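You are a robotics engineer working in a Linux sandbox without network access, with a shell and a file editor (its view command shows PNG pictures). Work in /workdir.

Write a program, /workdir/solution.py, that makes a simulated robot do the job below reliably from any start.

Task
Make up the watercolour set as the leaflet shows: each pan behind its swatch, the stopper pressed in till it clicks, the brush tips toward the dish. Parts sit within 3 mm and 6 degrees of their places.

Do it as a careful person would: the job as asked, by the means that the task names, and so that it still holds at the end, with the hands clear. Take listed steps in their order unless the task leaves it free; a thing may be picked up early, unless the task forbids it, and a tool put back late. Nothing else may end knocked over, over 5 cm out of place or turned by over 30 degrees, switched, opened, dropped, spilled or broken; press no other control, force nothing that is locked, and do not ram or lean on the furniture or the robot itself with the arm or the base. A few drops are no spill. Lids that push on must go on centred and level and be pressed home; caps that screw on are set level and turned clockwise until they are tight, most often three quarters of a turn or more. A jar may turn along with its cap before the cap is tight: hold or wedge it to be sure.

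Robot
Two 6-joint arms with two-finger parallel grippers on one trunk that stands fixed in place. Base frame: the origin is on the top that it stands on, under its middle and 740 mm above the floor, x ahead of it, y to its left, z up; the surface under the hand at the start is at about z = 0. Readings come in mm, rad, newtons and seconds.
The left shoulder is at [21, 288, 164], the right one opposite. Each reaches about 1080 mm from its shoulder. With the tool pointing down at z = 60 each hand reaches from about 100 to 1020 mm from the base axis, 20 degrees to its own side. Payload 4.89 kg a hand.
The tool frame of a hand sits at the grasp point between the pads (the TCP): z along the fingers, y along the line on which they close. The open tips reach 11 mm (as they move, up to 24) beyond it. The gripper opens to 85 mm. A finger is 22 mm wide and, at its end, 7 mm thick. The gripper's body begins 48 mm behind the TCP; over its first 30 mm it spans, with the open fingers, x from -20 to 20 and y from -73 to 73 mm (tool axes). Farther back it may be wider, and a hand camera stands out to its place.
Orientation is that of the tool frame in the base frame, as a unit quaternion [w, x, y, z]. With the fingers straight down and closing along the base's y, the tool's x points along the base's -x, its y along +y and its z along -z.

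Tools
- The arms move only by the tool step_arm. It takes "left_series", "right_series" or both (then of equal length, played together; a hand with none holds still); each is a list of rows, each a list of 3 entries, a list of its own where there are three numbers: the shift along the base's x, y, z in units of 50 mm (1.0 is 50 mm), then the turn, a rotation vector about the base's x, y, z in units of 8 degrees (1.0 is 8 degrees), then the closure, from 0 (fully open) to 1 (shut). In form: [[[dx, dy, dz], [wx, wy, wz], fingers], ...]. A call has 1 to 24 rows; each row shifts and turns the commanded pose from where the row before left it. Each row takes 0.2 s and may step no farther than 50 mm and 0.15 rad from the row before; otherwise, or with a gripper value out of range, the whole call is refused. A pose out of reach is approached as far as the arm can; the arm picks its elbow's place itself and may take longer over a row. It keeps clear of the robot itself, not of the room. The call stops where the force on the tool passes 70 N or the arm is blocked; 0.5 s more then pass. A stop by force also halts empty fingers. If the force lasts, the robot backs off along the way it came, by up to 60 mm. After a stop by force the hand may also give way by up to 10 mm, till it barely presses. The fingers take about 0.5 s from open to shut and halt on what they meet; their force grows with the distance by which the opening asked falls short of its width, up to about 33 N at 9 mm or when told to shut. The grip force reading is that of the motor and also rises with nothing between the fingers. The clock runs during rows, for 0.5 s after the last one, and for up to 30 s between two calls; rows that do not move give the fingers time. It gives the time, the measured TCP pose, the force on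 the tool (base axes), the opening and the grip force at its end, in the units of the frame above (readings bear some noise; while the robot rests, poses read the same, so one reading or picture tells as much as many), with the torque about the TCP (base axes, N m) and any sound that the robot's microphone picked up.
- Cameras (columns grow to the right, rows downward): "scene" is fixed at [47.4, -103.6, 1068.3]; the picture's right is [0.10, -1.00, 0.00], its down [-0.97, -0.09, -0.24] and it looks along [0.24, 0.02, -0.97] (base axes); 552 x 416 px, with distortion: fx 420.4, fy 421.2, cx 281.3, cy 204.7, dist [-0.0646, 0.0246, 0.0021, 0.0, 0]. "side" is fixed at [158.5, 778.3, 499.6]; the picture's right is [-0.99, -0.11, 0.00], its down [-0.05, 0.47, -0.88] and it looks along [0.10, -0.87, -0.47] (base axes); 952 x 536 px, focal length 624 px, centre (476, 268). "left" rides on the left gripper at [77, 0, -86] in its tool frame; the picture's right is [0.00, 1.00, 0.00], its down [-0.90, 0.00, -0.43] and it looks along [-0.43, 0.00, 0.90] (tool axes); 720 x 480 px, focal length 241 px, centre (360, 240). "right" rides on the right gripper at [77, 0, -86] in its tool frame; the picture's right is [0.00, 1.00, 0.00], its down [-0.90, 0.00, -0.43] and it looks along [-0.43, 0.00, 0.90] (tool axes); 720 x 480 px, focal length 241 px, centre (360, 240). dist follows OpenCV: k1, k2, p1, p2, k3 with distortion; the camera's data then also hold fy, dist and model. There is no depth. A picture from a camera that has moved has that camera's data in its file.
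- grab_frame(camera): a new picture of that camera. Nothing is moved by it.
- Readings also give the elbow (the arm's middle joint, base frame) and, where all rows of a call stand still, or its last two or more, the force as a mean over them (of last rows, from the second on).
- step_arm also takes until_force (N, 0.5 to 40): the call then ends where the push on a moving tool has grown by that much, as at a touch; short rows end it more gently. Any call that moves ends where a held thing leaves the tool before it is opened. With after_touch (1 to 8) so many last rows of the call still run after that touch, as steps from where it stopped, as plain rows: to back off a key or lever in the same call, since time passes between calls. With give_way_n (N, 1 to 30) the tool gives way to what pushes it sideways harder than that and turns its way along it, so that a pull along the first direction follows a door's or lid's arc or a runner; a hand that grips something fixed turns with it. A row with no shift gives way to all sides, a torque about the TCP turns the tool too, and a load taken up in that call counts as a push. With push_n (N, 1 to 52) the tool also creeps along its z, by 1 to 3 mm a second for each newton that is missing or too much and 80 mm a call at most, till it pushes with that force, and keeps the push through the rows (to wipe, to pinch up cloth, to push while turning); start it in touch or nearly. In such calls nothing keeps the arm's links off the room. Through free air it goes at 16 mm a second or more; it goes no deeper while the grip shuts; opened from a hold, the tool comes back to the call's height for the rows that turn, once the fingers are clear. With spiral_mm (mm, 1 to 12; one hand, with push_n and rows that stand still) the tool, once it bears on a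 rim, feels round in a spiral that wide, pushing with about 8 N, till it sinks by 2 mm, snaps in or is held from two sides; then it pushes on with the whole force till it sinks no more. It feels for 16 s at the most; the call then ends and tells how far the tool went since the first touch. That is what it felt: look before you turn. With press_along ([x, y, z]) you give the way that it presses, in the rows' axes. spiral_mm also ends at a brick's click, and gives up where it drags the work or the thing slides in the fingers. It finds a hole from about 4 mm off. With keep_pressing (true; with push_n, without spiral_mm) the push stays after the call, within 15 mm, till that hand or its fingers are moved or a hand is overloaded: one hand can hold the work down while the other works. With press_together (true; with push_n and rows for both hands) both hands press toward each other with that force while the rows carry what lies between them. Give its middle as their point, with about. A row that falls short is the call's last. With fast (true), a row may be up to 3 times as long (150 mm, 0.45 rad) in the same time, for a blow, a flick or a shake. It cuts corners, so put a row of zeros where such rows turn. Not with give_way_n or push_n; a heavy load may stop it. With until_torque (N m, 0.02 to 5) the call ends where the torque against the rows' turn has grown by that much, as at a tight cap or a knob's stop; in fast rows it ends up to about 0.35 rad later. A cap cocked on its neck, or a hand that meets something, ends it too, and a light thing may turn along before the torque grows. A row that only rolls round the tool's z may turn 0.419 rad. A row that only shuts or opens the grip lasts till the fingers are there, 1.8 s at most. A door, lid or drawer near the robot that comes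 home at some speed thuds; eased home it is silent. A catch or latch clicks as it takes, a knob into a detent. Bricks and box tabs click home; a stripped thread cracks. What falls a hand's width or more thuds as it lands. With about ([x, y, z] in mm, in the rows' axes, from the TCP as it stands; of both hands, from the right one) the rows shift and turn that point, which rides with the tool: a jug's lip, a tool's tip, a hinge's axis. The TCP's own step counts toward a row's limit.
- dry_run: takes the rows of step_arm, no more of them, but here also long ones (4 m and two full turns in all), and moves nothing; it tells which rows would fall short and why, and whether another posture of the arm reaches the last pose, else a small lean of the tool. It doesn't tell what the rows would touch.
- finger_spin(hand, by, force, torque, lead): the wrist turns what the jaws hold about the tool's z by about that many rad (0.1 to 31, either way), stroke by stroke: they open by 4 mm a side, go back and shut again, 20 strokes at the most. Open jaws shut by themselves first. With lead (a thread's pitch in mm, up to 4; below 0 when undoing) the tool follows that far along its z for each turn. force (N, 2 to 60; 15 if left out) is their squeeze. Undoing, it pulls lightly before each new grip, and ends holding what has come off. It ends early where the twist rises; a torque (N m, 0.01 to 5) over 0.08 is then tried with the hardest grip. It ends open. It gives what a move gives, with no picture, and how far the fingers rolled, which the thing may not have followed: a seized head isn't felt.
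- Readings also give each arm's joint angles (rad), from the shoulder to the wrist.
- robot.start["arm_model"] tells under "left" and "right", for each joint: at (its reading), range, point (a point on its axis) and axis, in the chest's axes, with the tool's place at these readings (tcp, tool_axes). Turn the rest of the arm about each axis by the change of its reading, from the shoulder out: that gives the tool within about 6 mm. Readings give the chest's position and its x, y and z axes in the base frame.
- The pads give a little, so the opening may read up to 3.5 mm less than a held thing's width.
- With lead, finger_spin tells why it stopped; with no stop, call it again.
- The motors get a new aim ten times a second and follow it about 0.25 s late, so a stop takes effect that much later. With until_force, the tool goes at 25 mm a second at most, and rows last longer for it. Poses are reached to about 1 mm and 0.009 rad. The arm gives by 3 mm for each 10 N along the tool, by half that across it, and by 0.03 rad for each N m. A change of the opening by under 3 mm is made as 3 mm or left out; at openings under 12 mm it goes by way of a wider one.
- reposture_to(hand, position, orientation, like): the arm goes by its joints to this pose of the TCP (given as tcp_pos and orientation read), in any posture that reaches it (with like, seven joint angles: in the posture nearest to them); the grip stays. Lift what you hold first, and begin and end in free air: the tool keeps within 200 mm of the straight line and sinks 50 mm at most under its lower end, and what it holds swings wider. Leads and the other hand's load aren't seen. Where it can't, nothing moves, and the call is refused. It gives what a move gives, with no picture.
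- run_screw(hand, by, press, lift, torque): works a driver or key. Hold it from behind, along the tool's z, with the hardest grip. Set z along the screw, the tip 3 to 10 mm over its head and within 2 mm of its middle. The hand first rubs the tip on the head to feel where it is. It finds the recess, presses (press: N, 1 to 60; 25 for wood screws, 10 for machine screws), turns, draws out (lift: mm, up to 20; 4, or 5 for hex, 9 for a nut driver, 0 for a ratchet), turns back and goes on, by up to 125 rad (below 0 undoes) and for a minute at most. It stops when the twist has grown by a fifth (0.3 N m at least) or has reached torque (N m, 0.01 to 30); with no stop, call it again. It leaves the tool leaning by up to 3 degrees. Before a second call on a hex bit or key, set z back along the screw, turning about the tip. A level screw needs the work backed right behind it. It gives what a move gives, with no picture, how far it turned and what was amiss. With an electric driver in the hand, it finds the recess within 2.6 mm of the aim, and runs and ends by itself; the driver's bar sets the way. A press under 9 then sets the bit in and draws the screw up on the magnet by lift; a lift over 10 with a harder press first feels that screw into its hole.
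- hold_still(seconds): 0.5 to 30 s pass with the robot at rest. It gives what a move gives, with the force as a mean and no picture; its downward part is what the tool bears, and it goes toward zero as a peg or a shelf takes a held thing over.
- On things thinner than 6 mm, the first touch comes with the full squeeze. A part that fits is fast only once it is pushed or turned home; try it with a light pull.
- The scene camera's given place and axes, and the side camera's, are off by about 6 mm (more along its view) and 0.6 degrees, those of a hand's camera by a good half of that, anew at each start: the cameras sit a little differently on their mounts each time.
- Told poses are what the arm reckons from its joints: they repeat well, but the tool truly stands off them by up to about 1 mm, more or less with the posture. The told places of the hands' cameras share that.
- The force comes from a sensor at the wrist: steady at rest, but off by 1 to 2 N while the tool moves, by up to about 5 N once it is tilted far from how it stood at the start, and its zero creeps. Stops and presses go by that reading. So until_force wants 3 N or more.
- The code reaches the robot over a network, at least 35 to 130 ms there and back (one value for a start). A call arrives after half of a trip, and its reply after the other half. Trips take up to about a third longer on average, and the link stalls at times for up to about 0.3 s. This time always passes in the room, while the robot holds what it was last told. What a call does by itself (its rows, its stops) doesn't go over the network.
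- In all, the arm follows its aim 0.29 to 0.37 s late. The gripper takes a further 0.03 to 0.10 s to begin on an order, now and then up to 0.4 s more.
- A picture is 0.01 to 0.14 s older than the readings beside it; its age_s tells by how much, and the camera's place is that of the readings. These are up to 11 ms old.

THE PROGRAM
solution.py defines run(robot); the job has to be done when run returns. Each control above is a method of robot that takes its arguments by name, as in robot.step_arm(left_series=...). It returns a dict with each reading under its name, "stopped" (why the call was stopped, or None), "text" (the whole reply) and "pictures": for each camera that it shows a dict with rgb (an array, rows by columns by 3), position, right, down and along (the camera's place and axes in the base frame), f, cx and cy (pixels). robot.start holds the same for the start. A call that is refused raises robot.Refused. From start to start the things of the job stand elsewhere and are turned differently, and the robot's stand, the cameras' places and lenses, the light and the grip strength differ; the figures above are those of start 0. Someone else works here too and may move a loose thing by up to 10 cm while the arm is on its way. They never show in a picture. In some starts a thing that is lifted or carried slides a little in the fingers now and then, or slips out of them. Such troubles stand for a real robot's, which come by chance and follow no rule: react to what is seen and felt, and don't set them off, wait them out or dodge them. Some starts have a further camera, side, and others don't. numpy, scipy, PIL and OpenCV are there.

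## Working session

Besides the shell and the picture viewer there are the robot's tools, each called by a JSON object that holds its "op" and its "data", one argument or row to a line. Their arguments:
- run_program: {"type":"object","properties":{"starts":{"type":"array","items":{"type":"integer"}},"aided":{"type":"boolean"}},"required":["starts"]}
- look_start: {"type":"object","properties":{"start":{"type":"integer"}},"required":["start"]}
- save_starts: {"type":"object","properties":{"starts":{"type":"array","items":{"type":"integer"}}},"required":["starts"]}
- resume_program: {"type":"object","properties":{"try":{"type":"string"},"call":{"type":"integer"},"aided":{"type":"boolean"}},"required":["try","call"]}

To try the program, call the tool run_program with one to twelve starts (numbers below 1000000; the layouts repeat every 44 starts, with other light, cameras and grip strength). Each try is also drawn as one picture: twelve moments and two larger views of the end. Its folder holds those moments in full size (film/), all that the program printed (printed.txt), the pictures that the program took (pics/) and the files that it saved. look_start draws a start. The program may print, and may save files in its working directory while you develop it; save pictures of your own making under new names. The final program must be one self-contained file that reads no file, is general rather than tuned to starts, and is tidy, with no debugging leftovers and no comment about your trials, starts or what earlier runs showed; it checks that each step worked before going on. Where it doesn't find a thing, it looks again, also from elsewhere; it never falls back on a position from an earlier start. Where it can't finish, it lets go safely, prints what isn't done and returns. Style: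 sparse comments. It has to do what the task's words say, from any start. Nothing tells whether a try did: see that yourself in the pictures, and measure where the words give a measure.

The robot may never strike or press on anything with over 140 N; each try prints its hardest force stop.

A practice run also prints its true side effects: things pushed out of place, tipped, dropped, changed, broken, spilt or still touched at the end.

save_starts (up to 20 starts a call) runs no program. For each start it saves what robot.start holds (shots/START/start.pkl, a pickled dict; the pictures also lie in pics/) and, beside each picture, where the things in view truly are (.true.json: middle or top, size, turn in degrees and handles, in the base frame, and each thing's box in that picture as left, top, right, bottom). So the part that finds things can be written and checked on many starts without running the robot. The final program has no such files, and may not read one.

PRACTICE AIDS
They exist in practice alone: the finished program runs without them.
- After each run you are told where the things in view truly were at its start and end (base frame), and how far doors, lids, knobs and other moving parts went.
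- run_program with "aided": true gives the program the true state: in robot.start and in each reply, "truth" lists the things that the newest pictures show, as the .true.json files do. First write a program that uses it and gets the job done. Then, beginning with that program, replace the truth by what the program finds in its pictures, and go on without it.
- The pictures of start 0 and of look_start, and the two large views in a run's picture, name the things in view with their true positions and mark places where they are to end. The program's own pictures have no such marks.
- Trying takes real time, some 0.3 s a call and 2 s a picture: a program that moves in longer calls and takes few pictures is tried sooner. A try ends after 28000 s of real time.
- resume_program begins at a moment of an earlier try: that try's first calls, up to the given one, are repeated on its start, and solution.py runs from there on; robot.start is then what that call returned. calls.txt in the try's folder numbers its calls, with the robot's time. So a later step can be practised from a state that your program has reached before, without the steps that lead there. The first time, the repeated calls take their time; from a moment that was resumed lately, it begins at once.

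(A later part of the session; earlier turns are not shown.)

```bash
cd /workdir && cat src/f_room.py src/g_arm.py src/c_kin.py
```

```text
CRUISE = 46.0
# Room to keep where it can be had: toward the two walls, the mast, the other arm, the shoulder, the leaflet, things.
COMFORT = np.array([14, 14, 22, 28, 33, 6, 0])
# Room that is left to other people's things: the middle's x, how far it is to the left of the tray, and the size.
NEIGHBOURS = [(400, 840, (800, 600, 40)), (640, 940, (400, 600, 280))]


def block(pose, size, round_=False):
    """An upright obstacle as x, y, yaw, half sizes, corner radius and top."""
    halves = (0, 0, size[0] / 2) if round_ else (size[0] / 2, size[1] / 2, 0)
    return (*pose.p[:2], pose.yaw, *halves, pose.p[2] + size[2])


def block_gaps(spheres, blocks):
    x, y, yaw, hx, hy, radius, top = np.asarray(blocks, float).T
    dx, dy, c, s = spheres[:, :1] - x, spheres[:, 1:2] - y, np.cos(yaw), np.sin(yaw)
    side = np.hypot(np.maximum(np.abs(c * dx + s * dy) - hx, 0), np.maximum(np.abs(c * dy - s * dx) - hy, 0))
    return np.hypot(np.maximum(side - radius, 0), np.maximum(spheres[:, 2:3] - top, 0)) - spheres[:, 3:]


@dataclass(eq=False)
class Part:
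    name: str
    kind: Kind
    place: Pose
    colour: np.ndarray = None
    pose: Pose = None
    placed: bool = False
    doubted: bool = True

    @property
    def fallen(self):
        return self.kind is not self.kind.upright

    def block(self):
        solid = self.solid()
        pose = flat(*solid.mean(0)[:2], solid[:, 2].min(), self.pose.yaw)
        return block(pose, np.ptp(pose.inv()(solid), axis=0), not self.kind.period)

    def solid(self):
        return self.pose(self.kind.hull())

    def sits_right(self, pose, tray):
        off = (tray @ self.place).inv() @ pose
        turn = abs(wrap(off.yaw, self.kind.period)) if self.kind.period else 0
        return not self.fallen and norm(off.p[:2]) < 1.9 and abs(off.p[2]) < 2.5 and max(turn, off.tilt) < 0.07

    def come_to_rest(self, pose):
        """Notes how the part lies on the table once it has been let go in a pose."""
        upright = self.kind.upright
        lies = [(kind, way @ kind.frame.inv()) for kind in (upright, *upright.fallen)
                for way in upright.ways_round(pose @ self.kind.frame)]
        self.kind, pose = min(lies, key=lambda lie: round(lie[1].tilt, 2))
        self.pose = flat(*pose(self.kind.size[2] / 2 * UP)[:2], 0, pose.yaw)


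class Room:
    """What is known of the table and the things on it."""

    def __init__(self):
        self.far, self.right = FAR_WALL, RIGHT_WALL
        self.tray = self.leaflet = None
        self.stand, self.tray_doubted = [], False
        colours = 'yellow orange red pink purple blue teal green beige brown grey black'.split()
        self.parts = [Part(f'{c} pan', PAN, flat(*xy, FLOOR)) for c, xy in zip(colours, WELLS)]
        self.parts += [Part('pot', POT, flat(*POT_RECESS, FLOOR)), Part('dish', DISH, flat(*DISH_RECESS, FLOOR)),
                       Part('stopper', STOPPER, flat(*POT_RECESS, FLOOR + POT.size[2] - PLUG))]
        self.parts += [Part(f'{n} rest', REST, flat(*xy, FLOOR)) for n, xy in zip(('left', 'right'), SLOTS)]
        self.parts += [Part(f'{n} brush', BRUSH, flat(*xy, NOTCH_FLOOR)) for n, xy in zip(('back', 'front'), NOTCHES)]

    def set_tray(self, tray):
        self.tray = flat(*tray.p[:2], 0, tray.yaw)
        for part in self.parts:
            if part.placed:
                part.pose = self.tray @ part.place

    def supports(self, part):
        return [p for p in self.parts if type(p.kind.upright) is part.kind.upright.needs]

    def colour_miss(self, part, colour):
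        """Above 1 where a paint is too unlike a pan's, or much more like another pan's."""
        if part.colour is None:
            return 0.0
        gaps = colour_gap(colour, np.array([p.colour for p in self.parts if p.colour is not None]))
        return 3 * (2 * colour_gap(colour, part.colour) - gaps.min())

    def has_colour(self, part, view, pose):
        return part.fallen or self.colour_miss(part, mean_colour([view], pose(PAN.paint))) < 1

    def blocks(self, but=()):
        blocks = [block(flat(0, 0), (4000, 4000, 0))] + self.stand
        if self.tray is not None:
            blocks.append(block(self.tray, TRAY_SIZE))
            blocks += [block(flat(x, self.tray.p[1] + y), size) for x, y, size in NEIGHBOURS]
        return np.array(blocks + [p.block() for p in self.parts if p.pose is not None and p not in but])

    def on_tray(self, point, margin=0):
        return (np.abs(self.tray.inv()(point)[:2]) < np.array(TRAY_SIZE[:2]) / 2 + margin).all()

    def could_lie(self, kind, pose, others):
        """Whether a pose is neither sunk into the table, the tray or other parts, nor up in the air."""
        spheres = carry(pose, kind.spheres())
        low = (spheres[:, 2] - spheres[:, 3]).min()
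        if any((block_gaps(spheres, [part.block()]) < -2.9).mean() > 0.2 for part in others):
            return False
        if self.on_tray(pose.p, -10):
            return low > FLOOR - 4
        leans_on_something = block_gaps(spheres, self.blocks([p for p in self.parts if p.doubted])[1:]).min() < 3
        return low > -3 and (low < 3 and pose.tilt < 0.1 or kind is BRUSH or leans_on_something)

    def free_spots(self, part, count):
        """Places on the bare table where a part can wait with room all round it, the best first."""
        spots = corners(range(140, 500, 20), range(-400, 401, 20), (0,))
        spheres = np.c_[spots, np.full(len(spots), max(part.kind.size) / 2)]
        clear = np.minimum(block_gaps(spheres, self.blocks([part])[1:]).min(1), self.leaflet_gaps(spheres) - 50)
        bases = cdist(spots[:, :2], [(21, 288), (21, -288), (0, 0)]) - (290, 290, 170)
        score = np.minimum(clear, 45) + 0.3 * np.minimum(bases.min(1), 0) - 0.02 * norm(spots - self.tray.p)
        chosen = []
        for i in np.argsort(-score):
            if clear[i] > 18 and len(chosen) < count and all(norm(spots[i] - p.p) > 70 for p in chosen):
                chosen.append(Pose(spots[i], self.tray.R))
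        return chosen

    def add_stand(self, brush):
        self.stand += [block(brush.at_height(0) @ flat(x, 0), size)
                       for x, size in ((-20, (98, 46, 8)), (-53, (13, 46, 26)), (9, (13, 46, 26)))]

    def leaflet_gaps(self, spheres):
        """Before the leaflet is found, all the table's far part counts as leaflet."""
        leaflet, width = (flat(360, 0), 2000) if self.leaflet is None else (self.leaflet, LEAFLET_WIDTH)
        x, y, z = leaflet.inv()(spheres[:, :3]).T
        face = np.maximum((z - 6) * math.cos(LEAFLET_SLOPE) - x * math.sin(LEAFLET_SLOPE), -x)
        outside = np.maximum([face, np.abs(y) - width / 2, z - LEAFLET_HEIGHT], 0)
        return np.hypot(np.maximum(outside[0], outside[2]), outside[1]) - spheres[:, 3]


class Space:
    """The free room of one arm, with the other arm standing still."""

    def __init__(self, room, arm, others, opening, but=(), load=None):
        self.room, self.arm, self.others, self.blocks = room, arm, others, room.blocks(but)
        self.hand = hand_spheres(opening) if load is None else np.r_[hand_spheres(opening), load]

    def spare(self, q, pose, things=8.0):
        """The room to spare, beyond a margin, toward each sort of obstacle."""
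        links, hand = self.arm.chain.links(q), carry(pose, self.hand)
        moving, tip, forearm = np.r_[links[5:], hand], np.r_[links[Chain.WRIST], hand], links[Chain.FOREARM]
        x, y, _, r = moving.T
        gaps = ((y - r).min() - self.room.right, self.room.far - (x + r).max(),
                gap(moving, MAST), gap(moving, self.others), gap(tip, links[Chain.SHOULDER]),
                self.room.leaflet_gaps(np.r_[forearm, hand]).min(),
                block_gaps(np.r_[forearm + (0, 0, 0, 22), hand], self.blocks).min())
        return np.subtract(gaps, (8, 8, 4, 12, 12, things + 2, things))

    def fits(self, pose, things=8.0):
        q = self.arm.chain.inverse(pose)
        return -99.0 if q is None else self.spare(q, pose, things).min()

    def leg(self, a, b, least):
        """Poses from a to b, each a pair of joint angles and pose, by even joint motion at an even height."""
        (qa, pa), (qb, pb) = a, b
        n = max(1, math.ceil(max(norm(pb.p - pa.p) / 22, np.abs(qb - qa).max() / 0.07)))
        straight = norm(pb.p - pa.p) < 130 and norm(rotvec(pb.R @ pa.R.T)) < 0.02
        poses = [None] * n
        for i in sorted(range(n), key=lambda i: (i + 1) % 5):
            t = (i + 1) / n
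            q, p = qa + t * (qb - qa), pa.p + t * (pb.p - pa.p)
            poses[i] = Pose(p, pb.R) if straight or t == 1 else self.arm.chain.forward(q)[0].at_height(p[2])
            if (self.spare(q, poses[i]) < least).any():
                return None
        return poses[(n - 1) % 2::2]

    def shaft(self, end, floor, least):
        """The stops straight above and below an end of a route, from the cruising height up, as far as it is free."""
        pose, stops = end[1], []
        first = max(pose.p[2], floor)
        for heights in ([*np.arange(pose.p[2] + 20, first, 20), *(first + np.r_[0, 12, 30, 55, 85:400:45])],
                        np.arange(pose.p[2] - 45, floor, -45)):
            for z in heights:
                q = end[0] if z == pose.p[2] else self.arm.chain.inverse(pose.at_height(z))
                if q is None or (self.spare(q, pose.at_height(z)) < least).any():
                    break
                if z >= floor:
                    stops.append((abs(z - pose.p[2]), (q, pose.at_height(z))))
        return stops

    def crossings(self, shafts, floor):
        """The stops of ways between two shafts: first the direct ones, shortest first, then some with a detour."""
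        chain, rng = self.arm.chain, np.random.default_rng(0)
        pairs = sorted(itertools.product(*shafts), key=lambda pair: np.sort([stop[0] for stop in pair]) @ (1, 2))
        pairs = [(a, b) for (_, a), (_, b) in pairs]
        yield from pairs
        for k in range(120 if pairs else 0):
            a, b = pairs[rng.integers(len(pairs))]
            q = (a[0] + b[0]) / 2
            middle = chain.forward(q)[0].shifted((100 + k) * rng.uniform(-1, 1, 3))
            detour = chain.inverse(middle.at_height(max(floor, middle.p[2])))
            if detour is not None:
                detour[5] = q[5]
                yield a, (detour, chain.forward(detour)[0]), b

    def routes(self, start, goal, q=None, each=3):
        """Lists of legs that lead from start to goal: up as far as needed, across, and down."""
        chain = self.arm.chain
        ends = [(chain.inverse(start) if q is None else q, start), (chain.inverse(goal), goal)]
        if ends[0][0] is None or self.fits(goal, 0) < -1:
            return
        floor = CRUISE + max((self.hand[:, 3] - self.hand[:, :3] @ pose.R[2]).max() for _, pose in ends)
        for wanted in (COMFORT, 0):
            least, found = np.minimum(np.minimum(self.spare(*ends[0]), self.spare(*ends[1])) - 2, wanted), 0
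            across = np.r_[least[:-2], np.maximum(least[-2:], 0)]
            for stops in self.crossings([self.shaft(end, floor, least) for end in ends], floor):
                legs = [self.leg(a, b, across) for a, b in zip(stops, stops[1:])]
                if None not in legs:
                    rise = [[stops[0][1]]] if norm(stops[0][1].p - start.p) > 0.1 else []
                    yield rise + legs + ([[goal]] if norm(stops[-1][1].p - goal.p) > 0.1 else [])
                    found += 1
                    if found == each:
                        break
FULL_OPENING, PAD_GIVE = 85.2, 2.5


class Trouble(Exception):
    """A step did not come out as planned."""


class Lost(Trouble):
    """A thing was sought everywhere and not found."""


class Knocked(Exception):
    """An arm keeps running into something, so that going on would do harm."""


class Arm:
    """One arm: its readings, the pose that it was last told, and its camera."""

    def __init__(self, robot, hand):
        start = robot.start
        self.robot, self.hand, self.side = robot, hand, 1 if hand == 'left' else -1
        self.chain = Chain(start['arm_model'][hand], start['chest position'], start['chest axes'])
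        self.mount, self.gain, self.parked, self.clicked, self.knocks = np.zeros(6), None, None, False, 0
        self.read(start)
        self.aim, self.asked = self.pose, min(self.opening, FULL_OPENING)
        self.parks = [self.chain.point[0] * (1, 1, 0) + (r * math.cos(a), -self.side * r * math.sin(a), z)
                      for a, r, z in ((0.32, 390, 430), (1.66, 385, 620), (-0.8, 400, 430))]
        self.parks = [Pose(p, pointing_down(-self.side * a)) for p, a in zip(self.parks, (0, 1.3, -1.1))]

    def read(self, reply):
        w, x, y, z = reply[self.hand + '_orientation']
        self.pose = Pose(reply[self.hand + '_tcp_pos'], Rotation.from_quat([x, y, z, w]).as_matrix())
        self.q = np.array(reply[self.hand + '_joint angles'])[self.chain.keep]
        self.opening, self.clock = reply[self.hand + '_opening'], reply['t']
        self.clicked |= any(word in str(reply.get('heard')) for word in ('snap', 'click'))

    def body(self, pose=None):
        q = self.q if pose is None else self.chain.inverse(pose)
        return np.r_[self.chain.links(q), carry(pose or self.pose, hand_spheres(FULL_OPENING))]

    def row(self, shift, turn):
        closure = float(np.clip(1 - self.asked / FULL_OPENING, 0, 1))
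        return [(shift / 50).tolist(), (np.degrees(turn) / 8).tolist(), closure]

    def rows(self, poses, step, hold):
        rows = []
        for a, b in zip((self.aim, *poses), poses):
            shift, turn = b.p - a.p, rotvec(b.R @ a.R.T)
            n = max(1, math.ceil(max(norm(shift) / step, norm(turn) / 0.148)))
            rows += [self.row(shift / n, turn / n)] * n
        return rows + [self.row(np.zeros(3), np.zeros(3))] * hold

    def can_follow(self, legs):
        """Asks the robot whether the arm would get through these legs without falling short."""
        every = next(k for k in itertools.count(1) if sum(math.ceil(len(leg) / k) for leg in legs) <= 24)
        poses = [self.aim] + [pose for leg in legs for pose in leg[(len(leg) - 1) % every::every]]
        rows = [self.row(b.p - a.p, rotvec(b.R @ a.R.T)) for a, b in zip(poses, poses[1:])]
        try:
            reply = self.robot.dry_run(**{self.hand + '_series': rows})
        except self.robot.Refused:
            return False
        dbg(*(['dry', reply['text'][:110]] if 'short' in reply['text'] else []))
        return not any('fall short' in key for key in reply)

    def move(self, *poses, opening=None, step=49, hold=0, **options):
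        """Runs through the poses and returns why it stopped, if it did."""
        self.asked = self.asked if opening is None else opening
        self.parked = None
        rows = self.rows(poses, step, hold)
        for i in range(0, len(rows), 24):
            try:
                reply = self.robot.step_arm(**{self.hand + '_series': rows[i:i + 24]}, **options)
            except self.robot.Refused as refusal:
                raise Trouble(f'a move was refused: {refusal}') from refusal
            self.read(reply)
            why = reply['stopped'] or next((key for key in reply if 'out of reach' in key), None)
            if why:
                self.aim = self.pose
                return why
        if poses:
            self.aim = poses[-1].shifted(0.3 * (self.pose.p - poses[-1].p))
        return None

    def reach(self, *poses, **options):
        """A move that has to arrive."""
        stopped = self.move(*poses, **options)
        if stopped:
            self.knocks += 'limit' in stopped or ('blocked' in stopped and 'near' not in stopped)
            raise Knocked(stopped) if self.knocks > 1 else Trouble(stopped)

    def rise_over_leaflet(self):
        if self.pose.p[2] < LEAFLET_HEIGHT + 70:
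            self.reach(self.pose.at_height(LEAFLET_HEIGHT + 70), step=30)

    def settle(self, pose, within, tries=3):
        """Goes to a pose close by and takes out what the joints leave over."""
        self.reach(pose, step=15)
        for _ in range(tries - 1):
            miss = pose.p - self.pose.p
            if norm(miss * (1, 1, 0.4)) < within:
                break
            self.reach(Pose(self.aim.p + 0.6 * miss, pose.R))

    def picture(self, links, leaflet):
        picture = self.robot.grab_frame(camera=self.hand)['pictures'][self.hand]
        view = View(picture, self.hand, self.mount, self.opening + PAD_GIVE * (self.asked == 0), links, self.gain,
                    leaflet)
        self.gain = view.gain
        return view

    def correct_mount(self, rise):
        """Where a near picture shows the tray too high, the camera sits farther along its view than was thought."""
        self.mount = self.mount + [0, 0, 0.6 * np.clip(rise, -1, 1), 0, 0, 0]


def camera_pose(at, yaw, lean):
    """The tool pose that puts the hand's camera at a point."""
    R = pointing_down(yaw, lean)
    return Pose(at - R @ CAMERA_AT, R)


def heading(tool):
    return math.atan2(-tool.R[0, 1], tool.R[1, 1])


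def backed_off(tool, distance):
    return tool.shifted(-distance * tool.R[:, 2])
MAST = np.array([(0, 0, 0, 55), (0, 0, 25, 54), (0, 0, 55, 42)]
                + [(x, y, 90, 14) for x in range(-100, 61, 16) for y in (-14, 14)]
                + [(-0.38 * h, 0, 100 + h, 26) for h in range(20, 800, 30)] + [(20, -70, 1075, 130)], float)


def hand_spheres(opening):
    """Spheres (x, y, z, radius) that cover the fingers, the gripper's body and its camera, in the tool frame."""
    t, h = tip_reach(opening), opening / 2
    spheres = [(0, 0, -95, 41), (0, 0, -125, 41), (82, 0, -96, 30), (52, 0, -116, 20)]
    for s in (1, -1):
        spheres += [(x, s * (h + 3.5), t - z, 4) for x in (-8, 0, 8) for z in (4, 11, 19)]
        spheres += [(x, s * (h + y), t - z, r) for x in (-5, 5)
                    for y, z, r in ((8, 11, 4), (9.5, 18, 4.5), (7, 28, 7), (9, 42, 13), (16, 58, 16))]
        spheres += [(0, s * 14, -70, 23), (0, s * (h / 2 + 26), -72, 22)]
    return np.array(spheres, float)


def carry(pose, spheres):
    return np.c_[pose(spheres[:, :3]), spheres[:, 3]]


def gap(a, b):
    return (cdist(a[:, :3], b[:, :3]) - a[:, 3:] - b[:, 3]).min()


class Chain:
    """One arm's joints, from the model that the robot gives."""
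    RODS = [(74, 2), (62, 3), (62, 4), (52, 10), (62, 4), (42, 11), (43, 5), (43, 4), (43, 4)]
    SHOULDER, FOREARM, WRIST = slice(0, 13), slice(26, None), slice(34, None)

    def __init__(self, model, chest, chest_axes):
        self.keep = keep = [i for i, a in enumerate(model['axis']) if np.linalg.norm(a) > 0.5]
        B = np.asarray(chest_axes, float)
        self.q0 = np.asarray(model['at'], float)[keep]
        self.range = np.asarray(model['range'], float)[keep]
        self.point = np.asarray(model['point'], float)[keep] @ B + chest
        self.axis = unit(np.asarray(model['axis'], float)[keep] @ B)
        self.tcp = np.asarray(model['tcp'], float) @ B + chest
        self.tool = Rotation.from_matrix((np.asarray(model['tool_axes'], float) @ B).T).as_matrix()
        self.rod, self.share, self.radius = map(np.array, zip(*[
            (i, k / (n - 1), r) for i, (r, n) in enumerate(self.RODS) for k in range(n)]))

    def forward(self, q):
        R, t = np.eye(3), np.zeros(3)
        points, axes = np.empty((6, 3)), np.empty((6, 3))
        for i in range(6):
            points[i], axes[i] = R @ self.point[i] + t, R @ self.axis[i]
            R = R @ rot(self.axis[i] * (q[i] - self.q0[i]))
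            t = points[i] - R @ self.point[i]
        return Pose(R @ self.tcp + t, R @ self.tool), points, axes

    def links(self, q):
        """Spheres that cover the arm from its foot to the flange."""
        _, points, axes = self.forward(q)
        foot, shoulder, elbow, wrist1, wrist2, flange = points
        knee = wrist2 + (flange - wrist2) @ axes[4] * axes[4]
        out, across, back, up = unit([shoulder - foot, wrist2 - wrist1, wrist2 - knee, knee - flange])
        a, b = np.array([(foot * [1, 1, 0.05], foot * [1, 1, 0.3]), (foot * [1, 1, 0.55], foot + 15 * UP),
                         (foot, shoulder + 12 * out), (shoulder, elbow + 131 * out), (elbow + 143 * out, elbow),
                         (elbow, wrist1), (wrist1 - 14 * across, wrist2), (wrist2 + 14 * back, knee),
                         (knee + 14 * up, flange)])[self.rod].transpose(1, 0, 2)
        return np.c_[a + self.share[:, None] * (b - a), self.radius]

    def inverse(self, pose):
        """The joint angles for a tool pose in the arm's starting posture, or None if it is out of reach."""
        q = self.q0.copy()
        now, then = pose([0, 0, -242]) - self.point[0], self.tcp - 242 * self.tool[:, 2] - self.point[0]
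        swing = wrap(math.atan2(now[1], now[0]) - math.atan2(then[1], then[0]))
        q[0] += swing * self.axis[0, 2]
        q[5] += wrap(Pose(pose.p, pose.R @ self.tool.T).yaw - swing) * self.axis[5, 2]
        for _ in range(16):
            tool, points, axes = self.forward(q)
            err = np.r_[pose.p - tool.p, 200 * cv2.Rodrigues(pose.R @ tool.R.T)[0].ravel()]
            if np.abs(err).max() < 0.5:
                q[5] = wrap(q[5])
                inside = (q > self.range[:, 0] + 0.06).all() and (q < self.range[:, 1] - 0.06).all()
                return q if inside and q[2] > 0.3 and 0.35 < q[4] * np.sign(self.q0[4]) < 2.8 else None
            J = np.r_[np.cross(axes, tool.p - points).T, 200 * axes.T]
            dq = np.linalg.solve(J.T @ J + 20 * np.eye(6), J.T @ err)
            q += dq / max(1, np.abs(dq).max() / 0.5)
        return None
```

```bash
cd /workdir && cat src/h_eyes.py; cat x7.py xdbg.py xdrop.py st.py u53.py
```

```text
# Camera places for the left hand, as x, y, z, yaw and lean in degrees; the right hand's are mirrored.
SURVEY = [(290, 300, 310, 0, -25), (290, 290, 300, 0, 5), (290, 60, 300, 0, 5), (250, 20, 300, 0, -25),
          (300, -70, 230, 60, -8), (300, 70, 230, -80, -8)]
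TABLE = (-40, -620, 680, 560)


def window_round(point, reach):
    return point[0] - reach, point[1] - reach, point[0] + reach, point[1] + reach


def in_window(pose, window):
    return ((pose.p[:2] > window[:2]) & (pose.p[:2] < window[2:])).all()


def nearest_views(views, point, count=4):
    point = np.asarray(point, float)
    return sorted((v for v in views if v.sees(point[None])[0]), key=lambda v: norm(v.C - point))[:count]


class Body:
    """Both arms in the room: moving about and looking."""

    def __init__(self, robot):
        self.arms = [Arm(robot, hand) for hand in HANDS]
        self.active, self.room = self.arms[0], Room()

    def other(self, arm):
        return self.arms[arm is self.arms[0]]

    def travel(self, arm, goal, opening=None, but=(), load=None, step=49):
        widest = arm.opening if opening is None else max(opening, arm.opening)
        space = Space(self.room, arm, self.other(arm).body(), widest, but, load)
        legs = next(filter(arm.can_follow, space.routes(arm.pose, goal, arm.q)), None)
        if legs is None:
            raise Trouble(f'there is no free way for the {arm.hand} hand')
        for i, leg in enumerate(legs):
            arm.reach(*leg, step=step, opening=opening if i or len(legs) == 1 else None, hold=i == len(legs) - 1)

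    def park(self, arm, park=0):
        """Takes an arm to one of its waiting places; the other arm makes way where it has to."""
        other = self.other(arm)
        for way in (None, *range(len(other.parks))):
            with suppress(Trouble):
                if arm.parked != park:
                    if way is not None and other.parked != way:
                        self.travel(other, other.parks[way])
                        other.parked = way
                    self.travel(arm, arm.parks[park])
                    arm.parked = park
                return
        raise Trouble(f'the {arm.hand} arm cannot get out of the way')

    def use(self, arm, park=0):
        self.park(self.other(arm), park)
        self.active = arm

    def usable_parks(self, arm):
        """The places where the other arm can wait, its present one first, each with the room it takes."""
        other = self.other(arm)
        space = Space(self.room, other, arm.body()[:5], FULL_OPENING)
        order = sorted(range(len(other.parks)), key=lambda k: k != other.parked)
        return [(k, other.body(other.parks[k])) for k in order if space.fits(other.parks[k]) > 0]

    def look(self, arm):
        links = np.r_[arm.chain.links(arm.q)[:Chain.WRIST.start], self.other(arm).body(), MAST]
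        return arm.picture(links, self.room.leaflet)

    def look_round(self):
        views = []
        for arm in (self.active, self.other(self.active)):
            self.use(arm)
            for x, y, z, yaw, lean in SURVEY:
                pose = camera_pose((x, y * arm.side, z), math.radians(yaw * arm.side), math.radians(lean))
                try:
                    self.travel(arm, pose, FULL_OPENING)
                    views.append(self.look(arm))
                except Trouble as trouble:
                    print(f'One view left out: {trouble}')
        return views

    def look_at(self, point, distance, earlier=()):
        """A picture of a point from where it is in plain sight, and not from the side of the earlier views."""
        options = []
        for arm in self.arms:
            park, others = self.usable_parks(arm)[0]
            space = Space(self.room, arm, others, FULL_OPENING)
            for yaw, lean in itertools.product(np.arange(12) * PI / 6, np.radians([-22, -5, 12])):
                sight = rz(yaw) @ [math.sin(CAMERA_TILT + lean), 0, -math.cos(CAMERA_TILT + lean)]
                pose = camera_pose(point - distance * sight, yaw, lean)
                q = arm.chain.inverse(pose)
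                if q is None or (space.spare(q, pose) < COMFORT / 2).any():
                    continue
                line = np.c_[point - np.linspace(25, distance, 12)[:, None] * sight, np.full(12, 15)]
                if min(gap(line, np.r_[others, MAST, arm.chain.links(q)[:Chain.WRIST.start]]),
                       self.room.leaflet_gaps(line).min() + 10) < 0:
                    continue
                alike = max((unit(point - v.C) @ sight for v in earlier), default=0)
                cost = np.abs(q - arm.q).max() + 2 * (arm is not self.active) + lean
                options.append((cost + 12 * max(alike - 0.8, 0) + 20 * (alike > 0.95), arm, park, pose))
        for _, arm, park, pose in sorted(options, key=lambda o: o[0])[:6]:
            try:
                self.use(arm, park)
                self.travel(arm, pose, FULL_OPENING)
                return [self.look(arm)]
            except Trouble:
                continue
        return []

    def locate_tray(self):
        """Looks round for the tray. Gives the views, and the cameras' true mounts as these show them."""
        views = []
        for _ in range(2):
            views += self.look_round()
            tray = find_tray(views)
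            if tray is not None:
                tray, mounts = calibrate(views, tray, {arm.hand: arm.mount for arm in self.arms})
                self.room.set_tray(tray)
                self.room.tray_doubted = False
                return views, mounts
        raise Lost('the tray was not found')

    def survey(self):
        """Finds the tray, the cameras' true mounts, the leaflet, the walls and the parts."""
        room = self.room
        views, mounts = self.locate_tray()
        for arm in self.arms:
            arm.mount = mounts[arm.hand]
        room.leaflet = find_leaflet(views)
        for view in views:
            view.leaflet = room.leaflet
            view.set_mount(view.mount)
        room.far, room.right = find_bounds(views)
        for part, colour in zip(room.parts, swatch_colours(views, room.tray)):
            part.colour = colour
        self.take_stock(views, TABLE, 0.5, laid_out=True)
        for part in room.parts:
            if part.kind is BRUSH and part.pose is not None and part.pose.p[2] > 0:
                room.add_stand(part.pose)

    def see_tray(self, view, near, solids=()):
        """The tray as this very picture shows it, round a point and apart from what stands in front."""
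        room = self.room
        view = view.without([p.solid() for p in room.parts if p.placed] + list(solids))
        edges = tray_edges()
        edges = edges[norm(room.tray(edges[:, :3]) - near) < 170]
        for reaches in ((4, 2, 2), (10, 6, 3, 2), (20, 12, 6, 3, 2)):
            fit = fit_pose([view], lambda v, p: edges, room.tray, (3, 3, 1, 0.004, 0.004, 0.02), reaches,
                           pivot=room.tray.inv()(near))
            if fit.support > 0.7:
                break
        dbg('  tray', fit.support, fit.count, fit.pose.p - room.tray.p, np.degrees(fit.pose.yaw - room.tray.yaw))
        if fit.support < 0.62:
            room.tray_doubted = True
            raise Trouble('the tray is not where it was')
        room.set_tray(fit.pose)
        return fit.pose

    def guesses(self, kind, views, window, laid_out):
        """Rough poses for loose things of one kind. As first laid out, they stand on the table or the brush stand."""
        room = self.room
        levels = [0.0, STAND_FLOOR] if kind is BRUSH else [0.0]
        poses = [room.tray @ p.place for p in room.parts if p.kind.upright is kind and not p.placed and not laid_out]
        wider = window + np.array([-1, -1, 1, 1]) * (max(kind.size) / 2 + 12)
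        for z in levels if laid_out else (0.0, 9.0, TRAY_TOP, 28.0):
            for pose in kind.spot(views, wider, z, 30 if kind is PAN else 8):
                on_leaflet = room.leaflet is not None and room.leaflet_gaps(np.r_[pose.p[:2], 0, 0][None])[0] < 3
                if not on_leaflet and not (room.on_tray(pose.p) and (laid_out or z == 0)):
                    poses.append(pose)
        return [pose for pose in poses if in_window(pose, window)]

    def sightings(self, kind, views, window, laid_out, known):
        """Things of one kind other than the known ones, each as its quality, pose and colour."""
        room, found, distinct = self.room, [], []
        levels = np.array([0.0, TRAY_TOP] + [p.place.p[2] for p in room.parts if p.kind.upright is kind])
        for pose in self.guesses(kind, views, window, laid_out):
            near = nearest_views(views, pose(kind.seen_at * UP))
            colour, fits = mean_colour(near, pose(kind.paint)), []
            if not laid_out and len(near) > 1:
                fit = kind.fit(near, pose, colour, kind.leeway, (5, 4, 3, 2), pose.R)
                level = levels[np.abs(levels - fit.pose.p[2]).argmin()]
                if fit.pose.tilt < 0.07 and abs(fit.pose.p[2] - level) < 2.5:
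                    pose = flat(*fit.pose.p[:2], level, fit.pose.yaw)
                else:
                    fits.append((fit, 0.08))
            if pose.p[2] in levels:
                fits.append((kind.fit(near, pose, colour), 0))
            least = 0.66 if room.on_tray(pose.p) else 0.5
            found += [(fit.support - doubt, fit.pose, colour) for fit, doubt in fits
                      if fit.support - doubt > least and fit.count > 20 and room.could_lie(kind, fit.pose, known)]
        for sighting in sorted(found, key=lambda s: -s[0]):
            if all(norm(sighting[1].p[:2] - s[1].p[:2]) > 14 for s in distinct):
                distinct.append(sighting)
        return distinct

    def take_stock(self, views, window, least=0.75, laid_out=False):
        """Brings the places of the loose parts in a window up to date, from sightings of some least quality."""
        for kind in KINDS:
            alike = [p for p in self.room.parts if p.kind.upright is kind]
            wanted = [p for p in alike if not p.placed and (p.doubted or in_window(p.pose, window))]
            if not wanted:
                continue
            found = self.sightings(kind, views, window, laid_out, [p for p in alike if p not in wanted])
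            found = [sighting for sighting in found if sighting[0] > least]
            cost = np.full((len(wanted), len(found) + len(wanted)), 1.0)
            for (i, part), (j, (quality, pose, colour)) in itertools.product(enumerate(wanted), enumerate(found)):
                cost[i, j] = 0.5 * (1 - quality) + self.room.colour_miss(part, colour)
                if part.pose is not None:
                    cost[i, j] += 0.05 * min(norm(pose.p - part.pose.p) / 50, 1) - 0.1
            for i, j in zip(*linear_sum_assignment(cost)):
                part = wanted[i]
                if j < len(found):
                    part.kind, part.pose, part.doubted = kind, found[j][1], False
                    if laid_out and kind is PAN:
                        part.colour = 0.4 * part.colour + 0.6 * found[j][2]
                    dbg('stock', part.name, part.pose.p, np.degrees(part.pose.yaw), np.degrees(part.pose.tilt), found[j][0], cost[i, j])
                elif not part.doubted:
                    part.doubted = len(nearest_views(views, part.pose(kind.size[2] * UP))) > 1

    def find_fallen(self, part, views, window):
        """Takes a part to be the best sighting of its sort on its side or upside down, if there is one."""
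        upright = part.kind.upright
        known = [p for p in self.room.parts if p is not part and p.pose is not None and not p.doubted]
        found = [(quality, kind, pose) for kind in upright.fallen
                 for quality, pose, colour in self.sightings(kind, views, window, False, known)
                 if quality > 0.7 and upright.shows_top(views, pose, colour) <= 0]
        if found:
            _, kind, pose = max(found, key=lambda sighting: sighting[0])
            ways = (pose, pose @ flat(0, 0, 0, PI))
            part.pose = max(ways, key=lambda way: upright.shows_top(views, way @ kind.frame, part.colour))
            part.kind, part.doubted = kind, False
            dbg('fallen', part.name, kind.size, part.pose.p, np.degrees(part.pose.yaw), np.degrees(part.pose.tilt), _, np.array([upright.shows_top(views, way @ kind.frame, part.colour) for way in ways]))

    def is_seen(self, part, views, window):
        self.take_stock(views, window)
        if part.doubted and len(views) > 2:
            self.find_fallen(part, views, window)
        return not part.doubted

    def search(self, part):
        """Looks for a part round the place where it was last, then all over the table."""
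        views = []
        if part.pose is not None:
            point = np.r_[part.pose.p[:2], 10]
            for distance in (220, 220, 290):
                views += self.look_at(point, distance, views)
                if len(views) > 1 and self.is_seen(part, views, window_round(point, 150)):
                    return
        views += self.look_round()
        if self.is_seen(part, views, TABLE):
            return
        for x, y in itertools.product((370, 220, 520, 70), (-420, -250, -85, 85, 250, 420)):
            point = np.array([x, y, 10.0])
            more = self.look_at(point, 240)
            views += more
            if more and self.is_seen(part, nearest_views(views, point, 3), window_round(point, 130)):
                return
        self.take_stock(views, TABLE, 0.55)
        if part.doubted:
            raise Lost(f'the {part.name} was not found')
VAR=[('plain',0,(0,0,0),[0]),('staged',0,(0,0,0),[34,34,0]),('to28',0,(0,0,0),[28]),('to25',0,(0,0,0),[25]),
       ('deep1.5',-1.5,(0,0,0),[0]),('deep4',-4,(0,0,0),[0]),('roll+',0,(0.025,0,0),[0]),('roll-',0,(-0.025,0,0),[0]),('yaw',0,(0,0,0.04),[0])]
def run(robot):
    global dbg
    dbg=lambda *a:None
    J=Job(robot)
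    for a in J.arms: a.rise_over_leaflet()
    J.survey(); arm=J.arms[0]; J.use(arm); part=J.room.parts[3]
    turn=0 if abs(wrap(part.pose.yaw))<PI/2 else PI
    for name,dz,w,ops in VAR:
        out=[]
        for k in range(7):
            hold=PAN.hold(turn,0,np.zeros(3)); hold=Pose(hold.p+[0,0,dz],hold.R@rot(w))
            J.travel(arm,backed_off(part.pose@hold,LOOK_FROM),44,[part]); view=arm.picture(MAST,None)
            f=max((PAN.fit([view],q,part.colour) for q in PAN.spot([view],window_round(part.pose.p,40),0,1)+[part.pose]),key=lambda f:f.support)
            part.pose=min(PAN.ways_round(f.pose),key=lambda p:abs(wrap(p.yaw-part.pose.yaw)))
            tool=(part.pose@hold).shifted(arm.pose.p-view.tool.p)
            arm.reach(backed_off(tool,24),step=25); arm.move(tool,step=5,until_force=6); arm.settle(tool,0.8,2); z0=arm.pose.p[2]
            rows=[]
            for o in ops+[ops[-1]]*2: arm.asked=o; rows.append(arm.row(np.zeros(3),np.zeros(3)))
            r=robot.step_arm(left_series=rows); arm.read(r)
            out.append(f"{r['left_opening']:.1f}/{r['left_grip_force']:.0f}/{r['left_contact_force'][2]:.0f}/{r['left_tcp_pos'][2]-z0:.1f}")
            if r['stopped']: arm.aim=arm.pose
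            if r['left_opening']>25: arm.move(opening=44,hold=2)
            arm.move(backed_off(arm.aim,20),step=10)
        print('\n'+name.ljust(8),'  '.join(out))
import pickle as _pk
np.set_printoptions(suppress=True,linewidth=200,precision=2)
_N=[0,0]
def dbg(*a):
    if a: print(*[round(float(x),2) if isinstance(x,(float,np.floating)) else x for x in a])
def _picture(self,links,leaflet):
    picture=self.robot.grab_frame(camera=self.hand)['pictures'][self.hand]
    op=self.opening+PAD_GIVE*(self.asked==0)
    view=View(picture,self.hand,self.mount,op,links,self.gain,leaflet)
    p=dict(picture); p['rgb']=cv2.imencode('.png',p['rgb'],[cv2.IMWRITE_PNG_COMPRESSION,1])[1]
    _pk.dump((p,self.hand,self.mount,op,links.astype(np.float32),self.gain,None if leaflet is None else (leaflet.p,leaflet.R)),open(f'v{_N[0]:03d}.pkl','wb'))
    print(f'[v{_N[0]}]',end=' '); _N[0]+=1
    self.gain=view.gain
    return view
Arm.picture=_picture
def _P(p): return None if p is None else (p.p,p.R)
def _snap(J):
    r=J.room
    _pk.dump(dict(start={k:v for k,v in J.arms[0].robot.start.items() if k!='pictures'},tray=_P(r.tray),leaflet=_P(r.leaflet),far=r.far,right=r.right,stand=r.stand,
      parts=[(_P(p.pose),p.placed,p.colour) for p in r.parts],lies=[([p.kind.upright]+p.kind.upright.fallen).index(p.kind) for p in r.parts],arms=[(a.q,_P(a.pose),a.opening,a.parked,a.mount,a.gain) for a in J.arms],active=J.arms.index(J.active)),open(f's{_N[1]:03d}.pkl','wb'))
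    print(f'[s{_N[1]}]',end=' '); _N[1]+=1
_plan=Job.plan
def _plan2(self,*a,**k):
    _snap(self); return _plan(self,*a,**k)
Job.plan=_plan2
_read=Arm.read
def _read2(self,reply):
    _read(self,reply); self.force=np.array(reply[self.hand+'_contact_force']); self.moment=np.array(reply[self.hand+'_moment'])
    for k in reply:
        if 'sound' in k or 'hear' in k: print('SOUND',k,reply[k])
    if reply['stopped'] and 'as much as was asked' not in reply['stopped']: print('STOP',reply['t'],self.pose.p,reply['stopped'][:200])
Arm.read=_read2
_run=run
def run(robot):
    try: _run(robot)
    finally: print('\n'+' '*2600+'\nend')
_carry=Job.carry_over
_dropped=set(); _rng=[]
def _carry2(self,grasp):
    arm,part=grasp.arm,grasp.part
    if not _rng: _rng.append(np.random.default_rng(int(abs(self.room.parts[0].pose.p[0])*1000)))
    rng=_rng[0]; first=part not in _dropped; _dropped.add(part)
    if not first or rng.random()>(0.15 if part.kind is PAN else 0.7 if part.kind is REST else 0.25): return _carry(self,grasp)
    hover=grasp.over(grasp.goal)
    space=Space(self.room,arm,self.other(arm).body(),arm.opening,[part],grasp.load())
    legs=next(filter(arm.can_follow,space.routes(arm.pose,hover,arm.q)))
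    poses=[p for leg in legs for p in leg]; k=int(rng.integers(1,len(poses)))
    arm.reach(*poses[:k],step=36)
    arm.move(poses[k],opening=grasp.width+5,step=36,hold=2); arm.move(opening=0,hold=3)
    print('DROP',part.name,(arm.pose@grasp.held).p,'on tray' if self.room.on_tray(arm.pose.p) else '')
    raise Trouble('test drop')
Job.carry_over=_carry2
_search=Body.search
def _search2(self,part):
    _snap(self); _search(self,part)
Body.search=_search2
import re,sys,glob,numpy as np
np.set_printoptions(suppress=True,linewidth=200,precision=2)
A=lambda s:np.array(s.split(),float)
for d in sorted(sum([glob.glob(f'runs/{r}_start*') for r in sys.argv[1:]],[]),key=lambda d:(d[:8],int(d.split('start')[1]))):
    out=[]; name=''; nd=n1=0
    for l in open(d+'/printed.txt'):
        v=re.findall(r'\[(v\d+)\]',l); 
        if v: lastv=v[-1]
        l=re.sub(r'\[[vs]\d+\] ','',l).strip()
        if m:=re.match(r'plan (.*?) \((.*?)\) (\d)',l): name=m[1]; key=m[2].replace("'","").replace(' ','')+'p'+m[3]
        elif m:=re.match(r'pre .*? ([\d.]+) \d+ \[(.*?)\]',l):
            if np.abs(A(m[2])).max()>2.2 or float(m[1])<0.7: out.append(f'{lastv} {name} pre {m[1]} {A(m[2])[:2].round(1)}')
        elif m:=re.match(r'held ([\d.]+)',l):
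            if float(m[1])<0.6: out.append(f'{lastv} {name} held {m[1]}')
        elif m:=re.match(r'hand ([\d.]+) slid \[(.*?)\] \[(.*?)\]',l):
            if np.abs(A(m[2])).max()>1.2 or np.abs(A(m[3])).max()>3.5 or float(m[1])<0.58: out.append(f'{lastv} {name} hand {m[1]} slid {A(m[2]).round(1)} {A(m[3]).round()}')
        elif m:=re.match(r'tray ([\d.]+) \d+ \[(.*?)\]',l):
            if np.abs(A(m[2])).max()>2.2 or float(m[1])<0.8: out.append(f'{lastv} {name} tray {m[1]} {A(m[2]).round(1)}')
        elif m:=re.match(r'down (\d)',l):
            nd+=m[1]=='0'; n1+=m[1]=='1'
            if int(m[1])>=3: out.append(f'{lastv} {name} down {m[1]}')
        elif m:=re.match(r'seated .*? ([\d.]+) \d+ \[(.*?)\] (.*)',l):
            if np.abs(A(m[2])).max()>1.5 or float(m[1])<0.5: out.append(f'{lastv} {l[:18]} seated {m[1]} {A(m[2]).round(1)} {m[3]}')
        elif l.startswith('STOP'):
            if 'as much as was asked' not in l: out.append(f'{lastv} {l[:150]}')
        elif l.startswith('SOUND'):
            if 'snap' not in l or name!='stopper': out.append(f'{lastv} {name} {l}')
        elif l and not re.match(r'stock|at |grip |end$|press|dry|final|zres',l): out.append(f'{lastv} ({key if name else ""}) {l[:130]}')
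    print('==',d[5:],f'retries {n1}/{nd}'); 
    for o in out[:int(__import__("os").environ.get("N",25))]: print('   ',o)
import re,glob,sys,numpy as np
np.set_printoptions(suppress=True,linewidth=200,precision=2)
A=lambda s:np.array(s.split(),float)
def grips(pat):
    out=[]
    for d in sorted(sum([glob.glob(f'runs/{r}_start*') for r in pat],[])):
        c=None
        for l in open(d+'/printed.txt'):
            l=re.sub(r'\[[vs]\d+\] ','',l).strip()
            if m:=re.match(r'plan (.*?) (\(.*?\)) (\d) ([\d.]+)',l): c=dict(run=d[5:],name=m[1],key=eval(m[2]),open=float(m[4]),lost=False,held=None,op=None); out.append(c)
            elif c is None: continue
            elif m:=re.match(r'grip ([\d.]+) \[(.*?)\] at \[(.*?)\]',l): c.update(op=float(m[1]),f=A(m[2]),at=A(m[3]))
            elif m:=re.match(r'held ([\d.]+) \[(.*?)\]',l): c['held']=A(m[2])
            elif 'left the tool' in l or 'slipped out' in l: c['lost']=True
    return [c for c in out if c['op'] is not None]
if __name__=='__main__':
    G=grips(['016','019','020','025','026'])
    for c in G:
        if '8107' in c['run']: print(c['name'].ljust(12),str(c['key']).ljust(20),c['op'],c['f'],c['at'],c['held'],'LOST'*c['lost'])
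    print()
    rows=[]
    for run in sorted({c['run'] for c in G}):
        for h in ('left','right'):
            g=[c for c in G if c['run']==run and c['key'][0]==h and 'pan' in c['name'] and 25<c['op']<33 and c['held'] is not None and c['key'][2]==0]
            if len(g)>2: rows.append((np.median([c['op'] for c in g]),np.min([c['op'] for c in g]),np.median([c['f'][2] for c in g]),np.median([c['at'][2] for c in g]),np.median([c['held'][2] for c in g]),sum(c['lost'] for c in g),len(g),run,h))
    for r in sorted(rows)[:14]+sorted(rows)[-4:]: print(np.array(r[:7]),*r[7:])
    print(len(rows))
```

```bash
cd /workdir && ls runs/026_start8103 | head -20; grep -n "DROP" runs/026_start8103/printed.txt; N=60 python st.py 026 | sed -n '/8103/,/8104/p'
```

```text
calls.txt
film
film.png
pics
printed.txt
s000.pkl
s001.pkl
s002.pkl
s003.pkl
s004.pkl
s005.pkl
s006.pkl
s007.pkl
s008.pkl
s009.pkl
s010.pkl
s011.pkl
s012.pkl
s013.pkl
s014.pkl
141:DROP pot [ 394.85 -146.98   49.82] 
161:DROP dish [ 199.54 -198.04   50.  ] 
207:DROP back brush [318.57  36.41  96.47] on tray
== 026_start8103 retries 3/18
    v64 (right,15,0p0) DROP pot [ 394.85 -146.98   49.82]
    v64 (right,15,0p0) pot: test drop
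    v72 (right,30,-12p0) DROP dish [ 199.54 -198.04   50.  ]
    v72 (right,30,-12p0) dish: test drop
    v92 (right,180,0p0) DROP back brush [318.57  36.41  96.47] on tray
    v92 (right,180,0p0) back brush: test drop
    v94 (right,180,0p0) back brush: there is no way to grip the back brush
    v96 (right,180,0p0) back brush: there is no way to grip the back brush
    v98 (right,180,0p0) back brush: there is no way to grip the back brush
    v100 (right,180,0p0) back brush: there is no way to grip the back brush
    v102 (right,180,0p0) back brush: there is no way to grip the back brush
    v104 (right,180,0p0) back brush: there is no way to grip the back brush
    v106 (right,180,0p0) back brush: there is no way to grip the back brush
    v108 (right,180,0p0) back brush: there is no way to grip the back brush
    v110 (right,180,0p0) back brush: there is no way to grip the back brush
    v112 (right,180,0p0) back brush: there is no way to grip the back brush
    v114 (right,180,0p0) back brush: there is no way to grip the back brush
    v117 front brush tray 0.43 [ 4.6 -4.6 -0. ]
    v117 (right,180,0p0) front brush: the tray is not where it was
    v135 front brush tray 0.79 [0.  0.  0.2]
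    v136 seated stopper 0.2 seated 0.22 [ 2.2 -4.2  0. ] 0.16
    v136 seated pot 0.18 2  seated 0.18 [ 3.6  1.7 -0. ] 0.0
    v137 seated stopper 0.1 seated 0.1 [-2.2  4.1 -0. ] 0.01
    v137 seated pot 0.03 3  seated 0.03 [-0.9 -0.2  0. ] -0.0
    v138 seated stopper 0.3 seated 0.36 [ 1.  2. -0.] -0.43
    v138 seated pot 0.14 13 seated 0.14 [-0.9 -0.   0. ] 0.0
    v138 (left,0,-12p0) The pot is not seen in its place
    v138 (left,0,-12p0) The stopper is not seen in its place
    v141 (left,0,-12p0) fallen pot [42. 40. 40.] [ 425.91 -121.85   18.72] -58.95 4.34 0.87 [-0.21  0.  ]
    v142 pot pre 0.5 [ 1.1 -1.1]
    v142 (right,180,34p0) pot: the pot is not where it was
    v160 (right,180,34p0) fallen pot [42. 40. 40.] [ 426.09 -120.85   18.72] -58.94 5.17 0.8 [-0.3  0. ]
    v161 pot pre 0.64 [ 0.5 -1.9]
    v162 pot held 0.59
    v162 pot SOUND heard pop
    v162 pot SOUND heard snap
    v198 (left,0,-50p0) pot: the pot was not found
    v198 (left,0,-50p0) back brush: there is no way to grip the back brush
    v234 (left,0,-50p0) back brush: the back brush was not found
    v272 (left,0,-50p0) pot: the pot was not found
    v308 (left,0,-50p0) back brush: the back brush was not found
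    v310 (left,0,-50p0) Not done: pot, stopper, back brush.
== 026_start8104 retries 2/19
```

```bash
cd /workdir && cat > u55.py <<'EOF'
import re,glob,sys,numpy as np
np.set_printoptions(suppress=True,linewidth=200,precision=2)
A=lambda s:np.array(s.split(),float)
ends={}
for d in sorted(sum([glob.glob(f'runs/{r}_start*') for r in sys.argv[1:]],[])):
    name=None
    for l in open(d+'/printed.txt'):
        l=re.sub(r'\[[vs]\d+\] ','',l).strip()
        if m:=re.match(r'plan (.*?) (\(.*?\)) (\d) ([\d.]+)',l): name=m[1].split()[-1]
        elif m:=re.match(r'down (\d+) aim \[.*?\] end \[(.*?)\] \[(.*?)\]',l): ends.setdefault(name,[]).append((A(m[2])[2],A(m[3])[2]))
for k,v in ends.items():
    v=np.array(v); h,e=np.histogram(v[:,0],np.arange(-3,9.1,0.5))
    print(k,len(v),' '.join(f'{a:.1f}:{n}' for a,n in zip(e,h) if n), 'fz',np.percentile(v[:,1],[5,50,95]))
EOF
python u55.py 016 019 020 025
```

```text
pan 751 -1.5:3 -1.0:29 -0.5:232 0.0:237 0.5:67 1.0:6 1.5:2 3.0:1 3.5:12 4.0:55 4.5:61 5.0:25 5.5:15 6.0:4 6.5:2 fz [-0.4   1.1   6.15]
pot 48 -1.0:6 -0.5:21 0.0:9 0.5:12 fz [0.04 1.45 5.99]
dish 48 -1.0:2 -0.5:12 0.0:22 0.5:8 1.0:4 fz [0.17 1.1  5.09]
stopper 48 0.5:5 1.0:20 1.5:16 2.0:5 2.5:2 fz [0.64 1.75 3.2 ]
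rest 114 -1.0:7 -0.5:37 0.0:40 0.5:10 1.0:2 3.5:2 4.0:4 4.5:6 5.0:6 fz [-0.9  1.2  6.4]
brush 96 -1.5:4 -1.0:22 -0.5:48 0.0:20 0.5:1 1.0:1 fz [0.55 3.8  6.5 ]
```

```bash
cd /workdir && sed -n 185,240p runs/026_start8103/printed.txt | cut -c1-200; cat u52.py
```

```text
[s19] plan left rest ('right', 90, 0) 0 27.0 498.1 True
[v83] pre left rest 1.0 70 [ 0.58  0.52 -0.  ]
grip 14.0 [-0.6  0.6  0.1] at [-0.19 -0.21  0.37]
[v84] held 0.98 [-0.62 -0.76 33.38] bias [0.01 0.02 0.07] [0.13 0.02 0.01]
[v85]   tray 0.96 247 [-0.27  1.43 -0.03] -0.03
  hand 0.98 slid [0.06 0.01 0.05] [ 0.08 -0.01 -0.21] rel [-1.22 -0.72 16.04] [ 0.12  0.06 -0.08]
  down 0 aim [0. 0.] end [-0.25 -0.14 -0.06] [ 0.3 -0.3  0.6] [0.03 0.03 0.01]
[v86]   tray 1.0 246 [ 0.26 -0.09  0.1 ] -0.01
seated left rest 1.0 70 [ 0.07  0.05 -0.  ] 0.28
[s20] plan right rest ('right', 0, 0) 0 75.0 523.1 True
[v87] pre right rest 1.0 70 [ 0.17 -0.17  0.  ]
grip 61.9 [-0.3 -0.4 -0.1] at [ 0.07 -0.36 -0.21]
[v88] held 0.93 [-0.1  -0.12 26.37] bias [-0.06  0.   -0.1 ] [ 0.    0.38 -0.03]
[v89]   tray 0.94 127 [ 0.59 -0.09 -0.18] -0.05
  hand 0.93 slid [-0.32 -0.   -0.53] [-0.01  2.17  0.2 ] rel [ 0.49  0.51 15.27] [0.18 2.32 0.02]
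  down 0 aim [0. 0.] end [ 0.27  0.42 -0.6 ] [-0.91  1.19  5.  ] [-0.05  0.01  0.  ]
[v90]   tray 1.0 166 [-0.09 -0.24 -0.02] -0.04
seated right rest 1.0 70 [-0.21  0.22 -0.  ] 0.02
[s21] plan back brush ('right', 180, 0) 0 25.0 552.1 True
[v91] pre back brush 0.96 119 [-0.6   0.87 -0.  ]
grip 11.5 [-0.3  0.  -0.1] at [ 0.41 -0.38  0.25]
[v92] held 0.78 [21.56 -0.34 20.47] bias [-0.02 -0.02 -0.19] [ 0.   -0.22 -0.  ]
DROP back brush [318.57  36.41  96.47] on tray
back brush: test drop
[s22] [v93] [v94] stock back brush [347.09   7.34  18.  ] -96.41 0.0 0.77 0.06
[s23] [s24] back brush: there is no way to grip the back brush
[s25] [v95] [v96] stock back brush [346.69   7.52  18.  ] -96.26 0.0 0.85 -0.03
[s26] [s27] back brush: there is no way to grip the back brush
[s28] [v97] [v98] stock back brush [346.73   7.45  18.  ] -96.32 0.0 0.83 -0.02
[s29] [s30] back brush: there is no way to grip the back brush
[s31] [v99] [v100] stock back brush [346.79   7.46  18.  ] -96.34 0.0 0.81 -0.01
[s32] [s33] back brush: there is no way to grip the back brush
[s34] [v101] [v102] stock back brush [346.88   7.46  18.  ] -96.28 0.0 0.84 -0.02
[s35] [s36] back brush: there is no way to grip the back brush
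[s37] [v103] [v104] stock back brush [346.75   7.44  18.  ] -96.25 0.0 0.87 -0.04
[s38] [s39] back brush: there is no way to grip the back brush
[s40] [v105] [v106] stock back brush [346.66   7.42  18.  ] -96.29 0.0 0.85 -0.03
[s41] [s42] back brush: there is no way to grip the back brush
[s43] [v107] [v108] stock back brush [346.7    7.53  18.  ] -96.34 0.0 0.81 -0.01
[s44] [s45] back brush: there is no way to grip the back brush
[s46] [v109] [v110] stock back brush [346.68   7.52  18.  ] -96.32 0.0 0.86 -0.03
[s47] [s48] back brush: there is no way to grip the back brush
[s49] [v111] [v112] stock back brush [346.79   7.52  18.  ] -96.25 0.0 0.84 -0.02
[s50] [s51] back brush: there is no way to grip the back brush
[s52] [v113] [v114] stock back brush [346.84   7.59  18.  ] -96.26 0.0 0.84 -0.02
[s53] [s54] back brush: there is no way to grip the back brush
[s55] plan front brush ('right', 180, 0) 0 25.0 667.3 True
[v115] pre front brush 0.96 119 [0.32 1.29 0.  ]
grip 11.5 [-0.4  0.4 -0.3] at [-0.23  0.18  0.52]
[v116] held 0.89 [22.03 -0.33 20.67] bias [-0.02 -0.02 -0.28] [ 0.   -0.28 -0.03]
[v117]   tray 0.43 57 [ 4.55 -4.64 -0.  ] -1.98
front brush: the tray is not where it was
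[v118] [v119] [v120] [v121] [v122] [v123] [v124] [v125] [v126] [v127] [v128] [v129] [s56] [v130] [v131] stock front brush [293.73  35.53  33.14] -85.33 5.66 0.75 0.06
[s57] plan front brush ('left', 0, -12) 0 25.0 736.4 True
[v132] pre front brush 0.73 91 [0.03 0.57 0.  ]
grip 11.5 [-0.2  0.6  0.1] at [-0.39 -0.09 -0.29]
from rp import *
import sys
ims=[]
for a in sys.argv[1:]:
    run,ks=a.split(':')
    for k in ks.split(','):
        v=RV(run,int(k)); ims.append(lab(cv2.resize(vis(v),(480,320)),run[-4:]+' v'+k))
sheet(ims,3)
```

```bash
cd /workdir && python u52.py 026_start8103:90,93,94,100,114,115,117,120,130 && grep -n "" runs/026_start8103/calls.txt | awk -F'[ :]+' '{print}' | sed -n '1,3p'
```

```text
1:1 0.9 s step_arm
2:2 2.1 s step_arm
3:3 2.2 s dry_run
```

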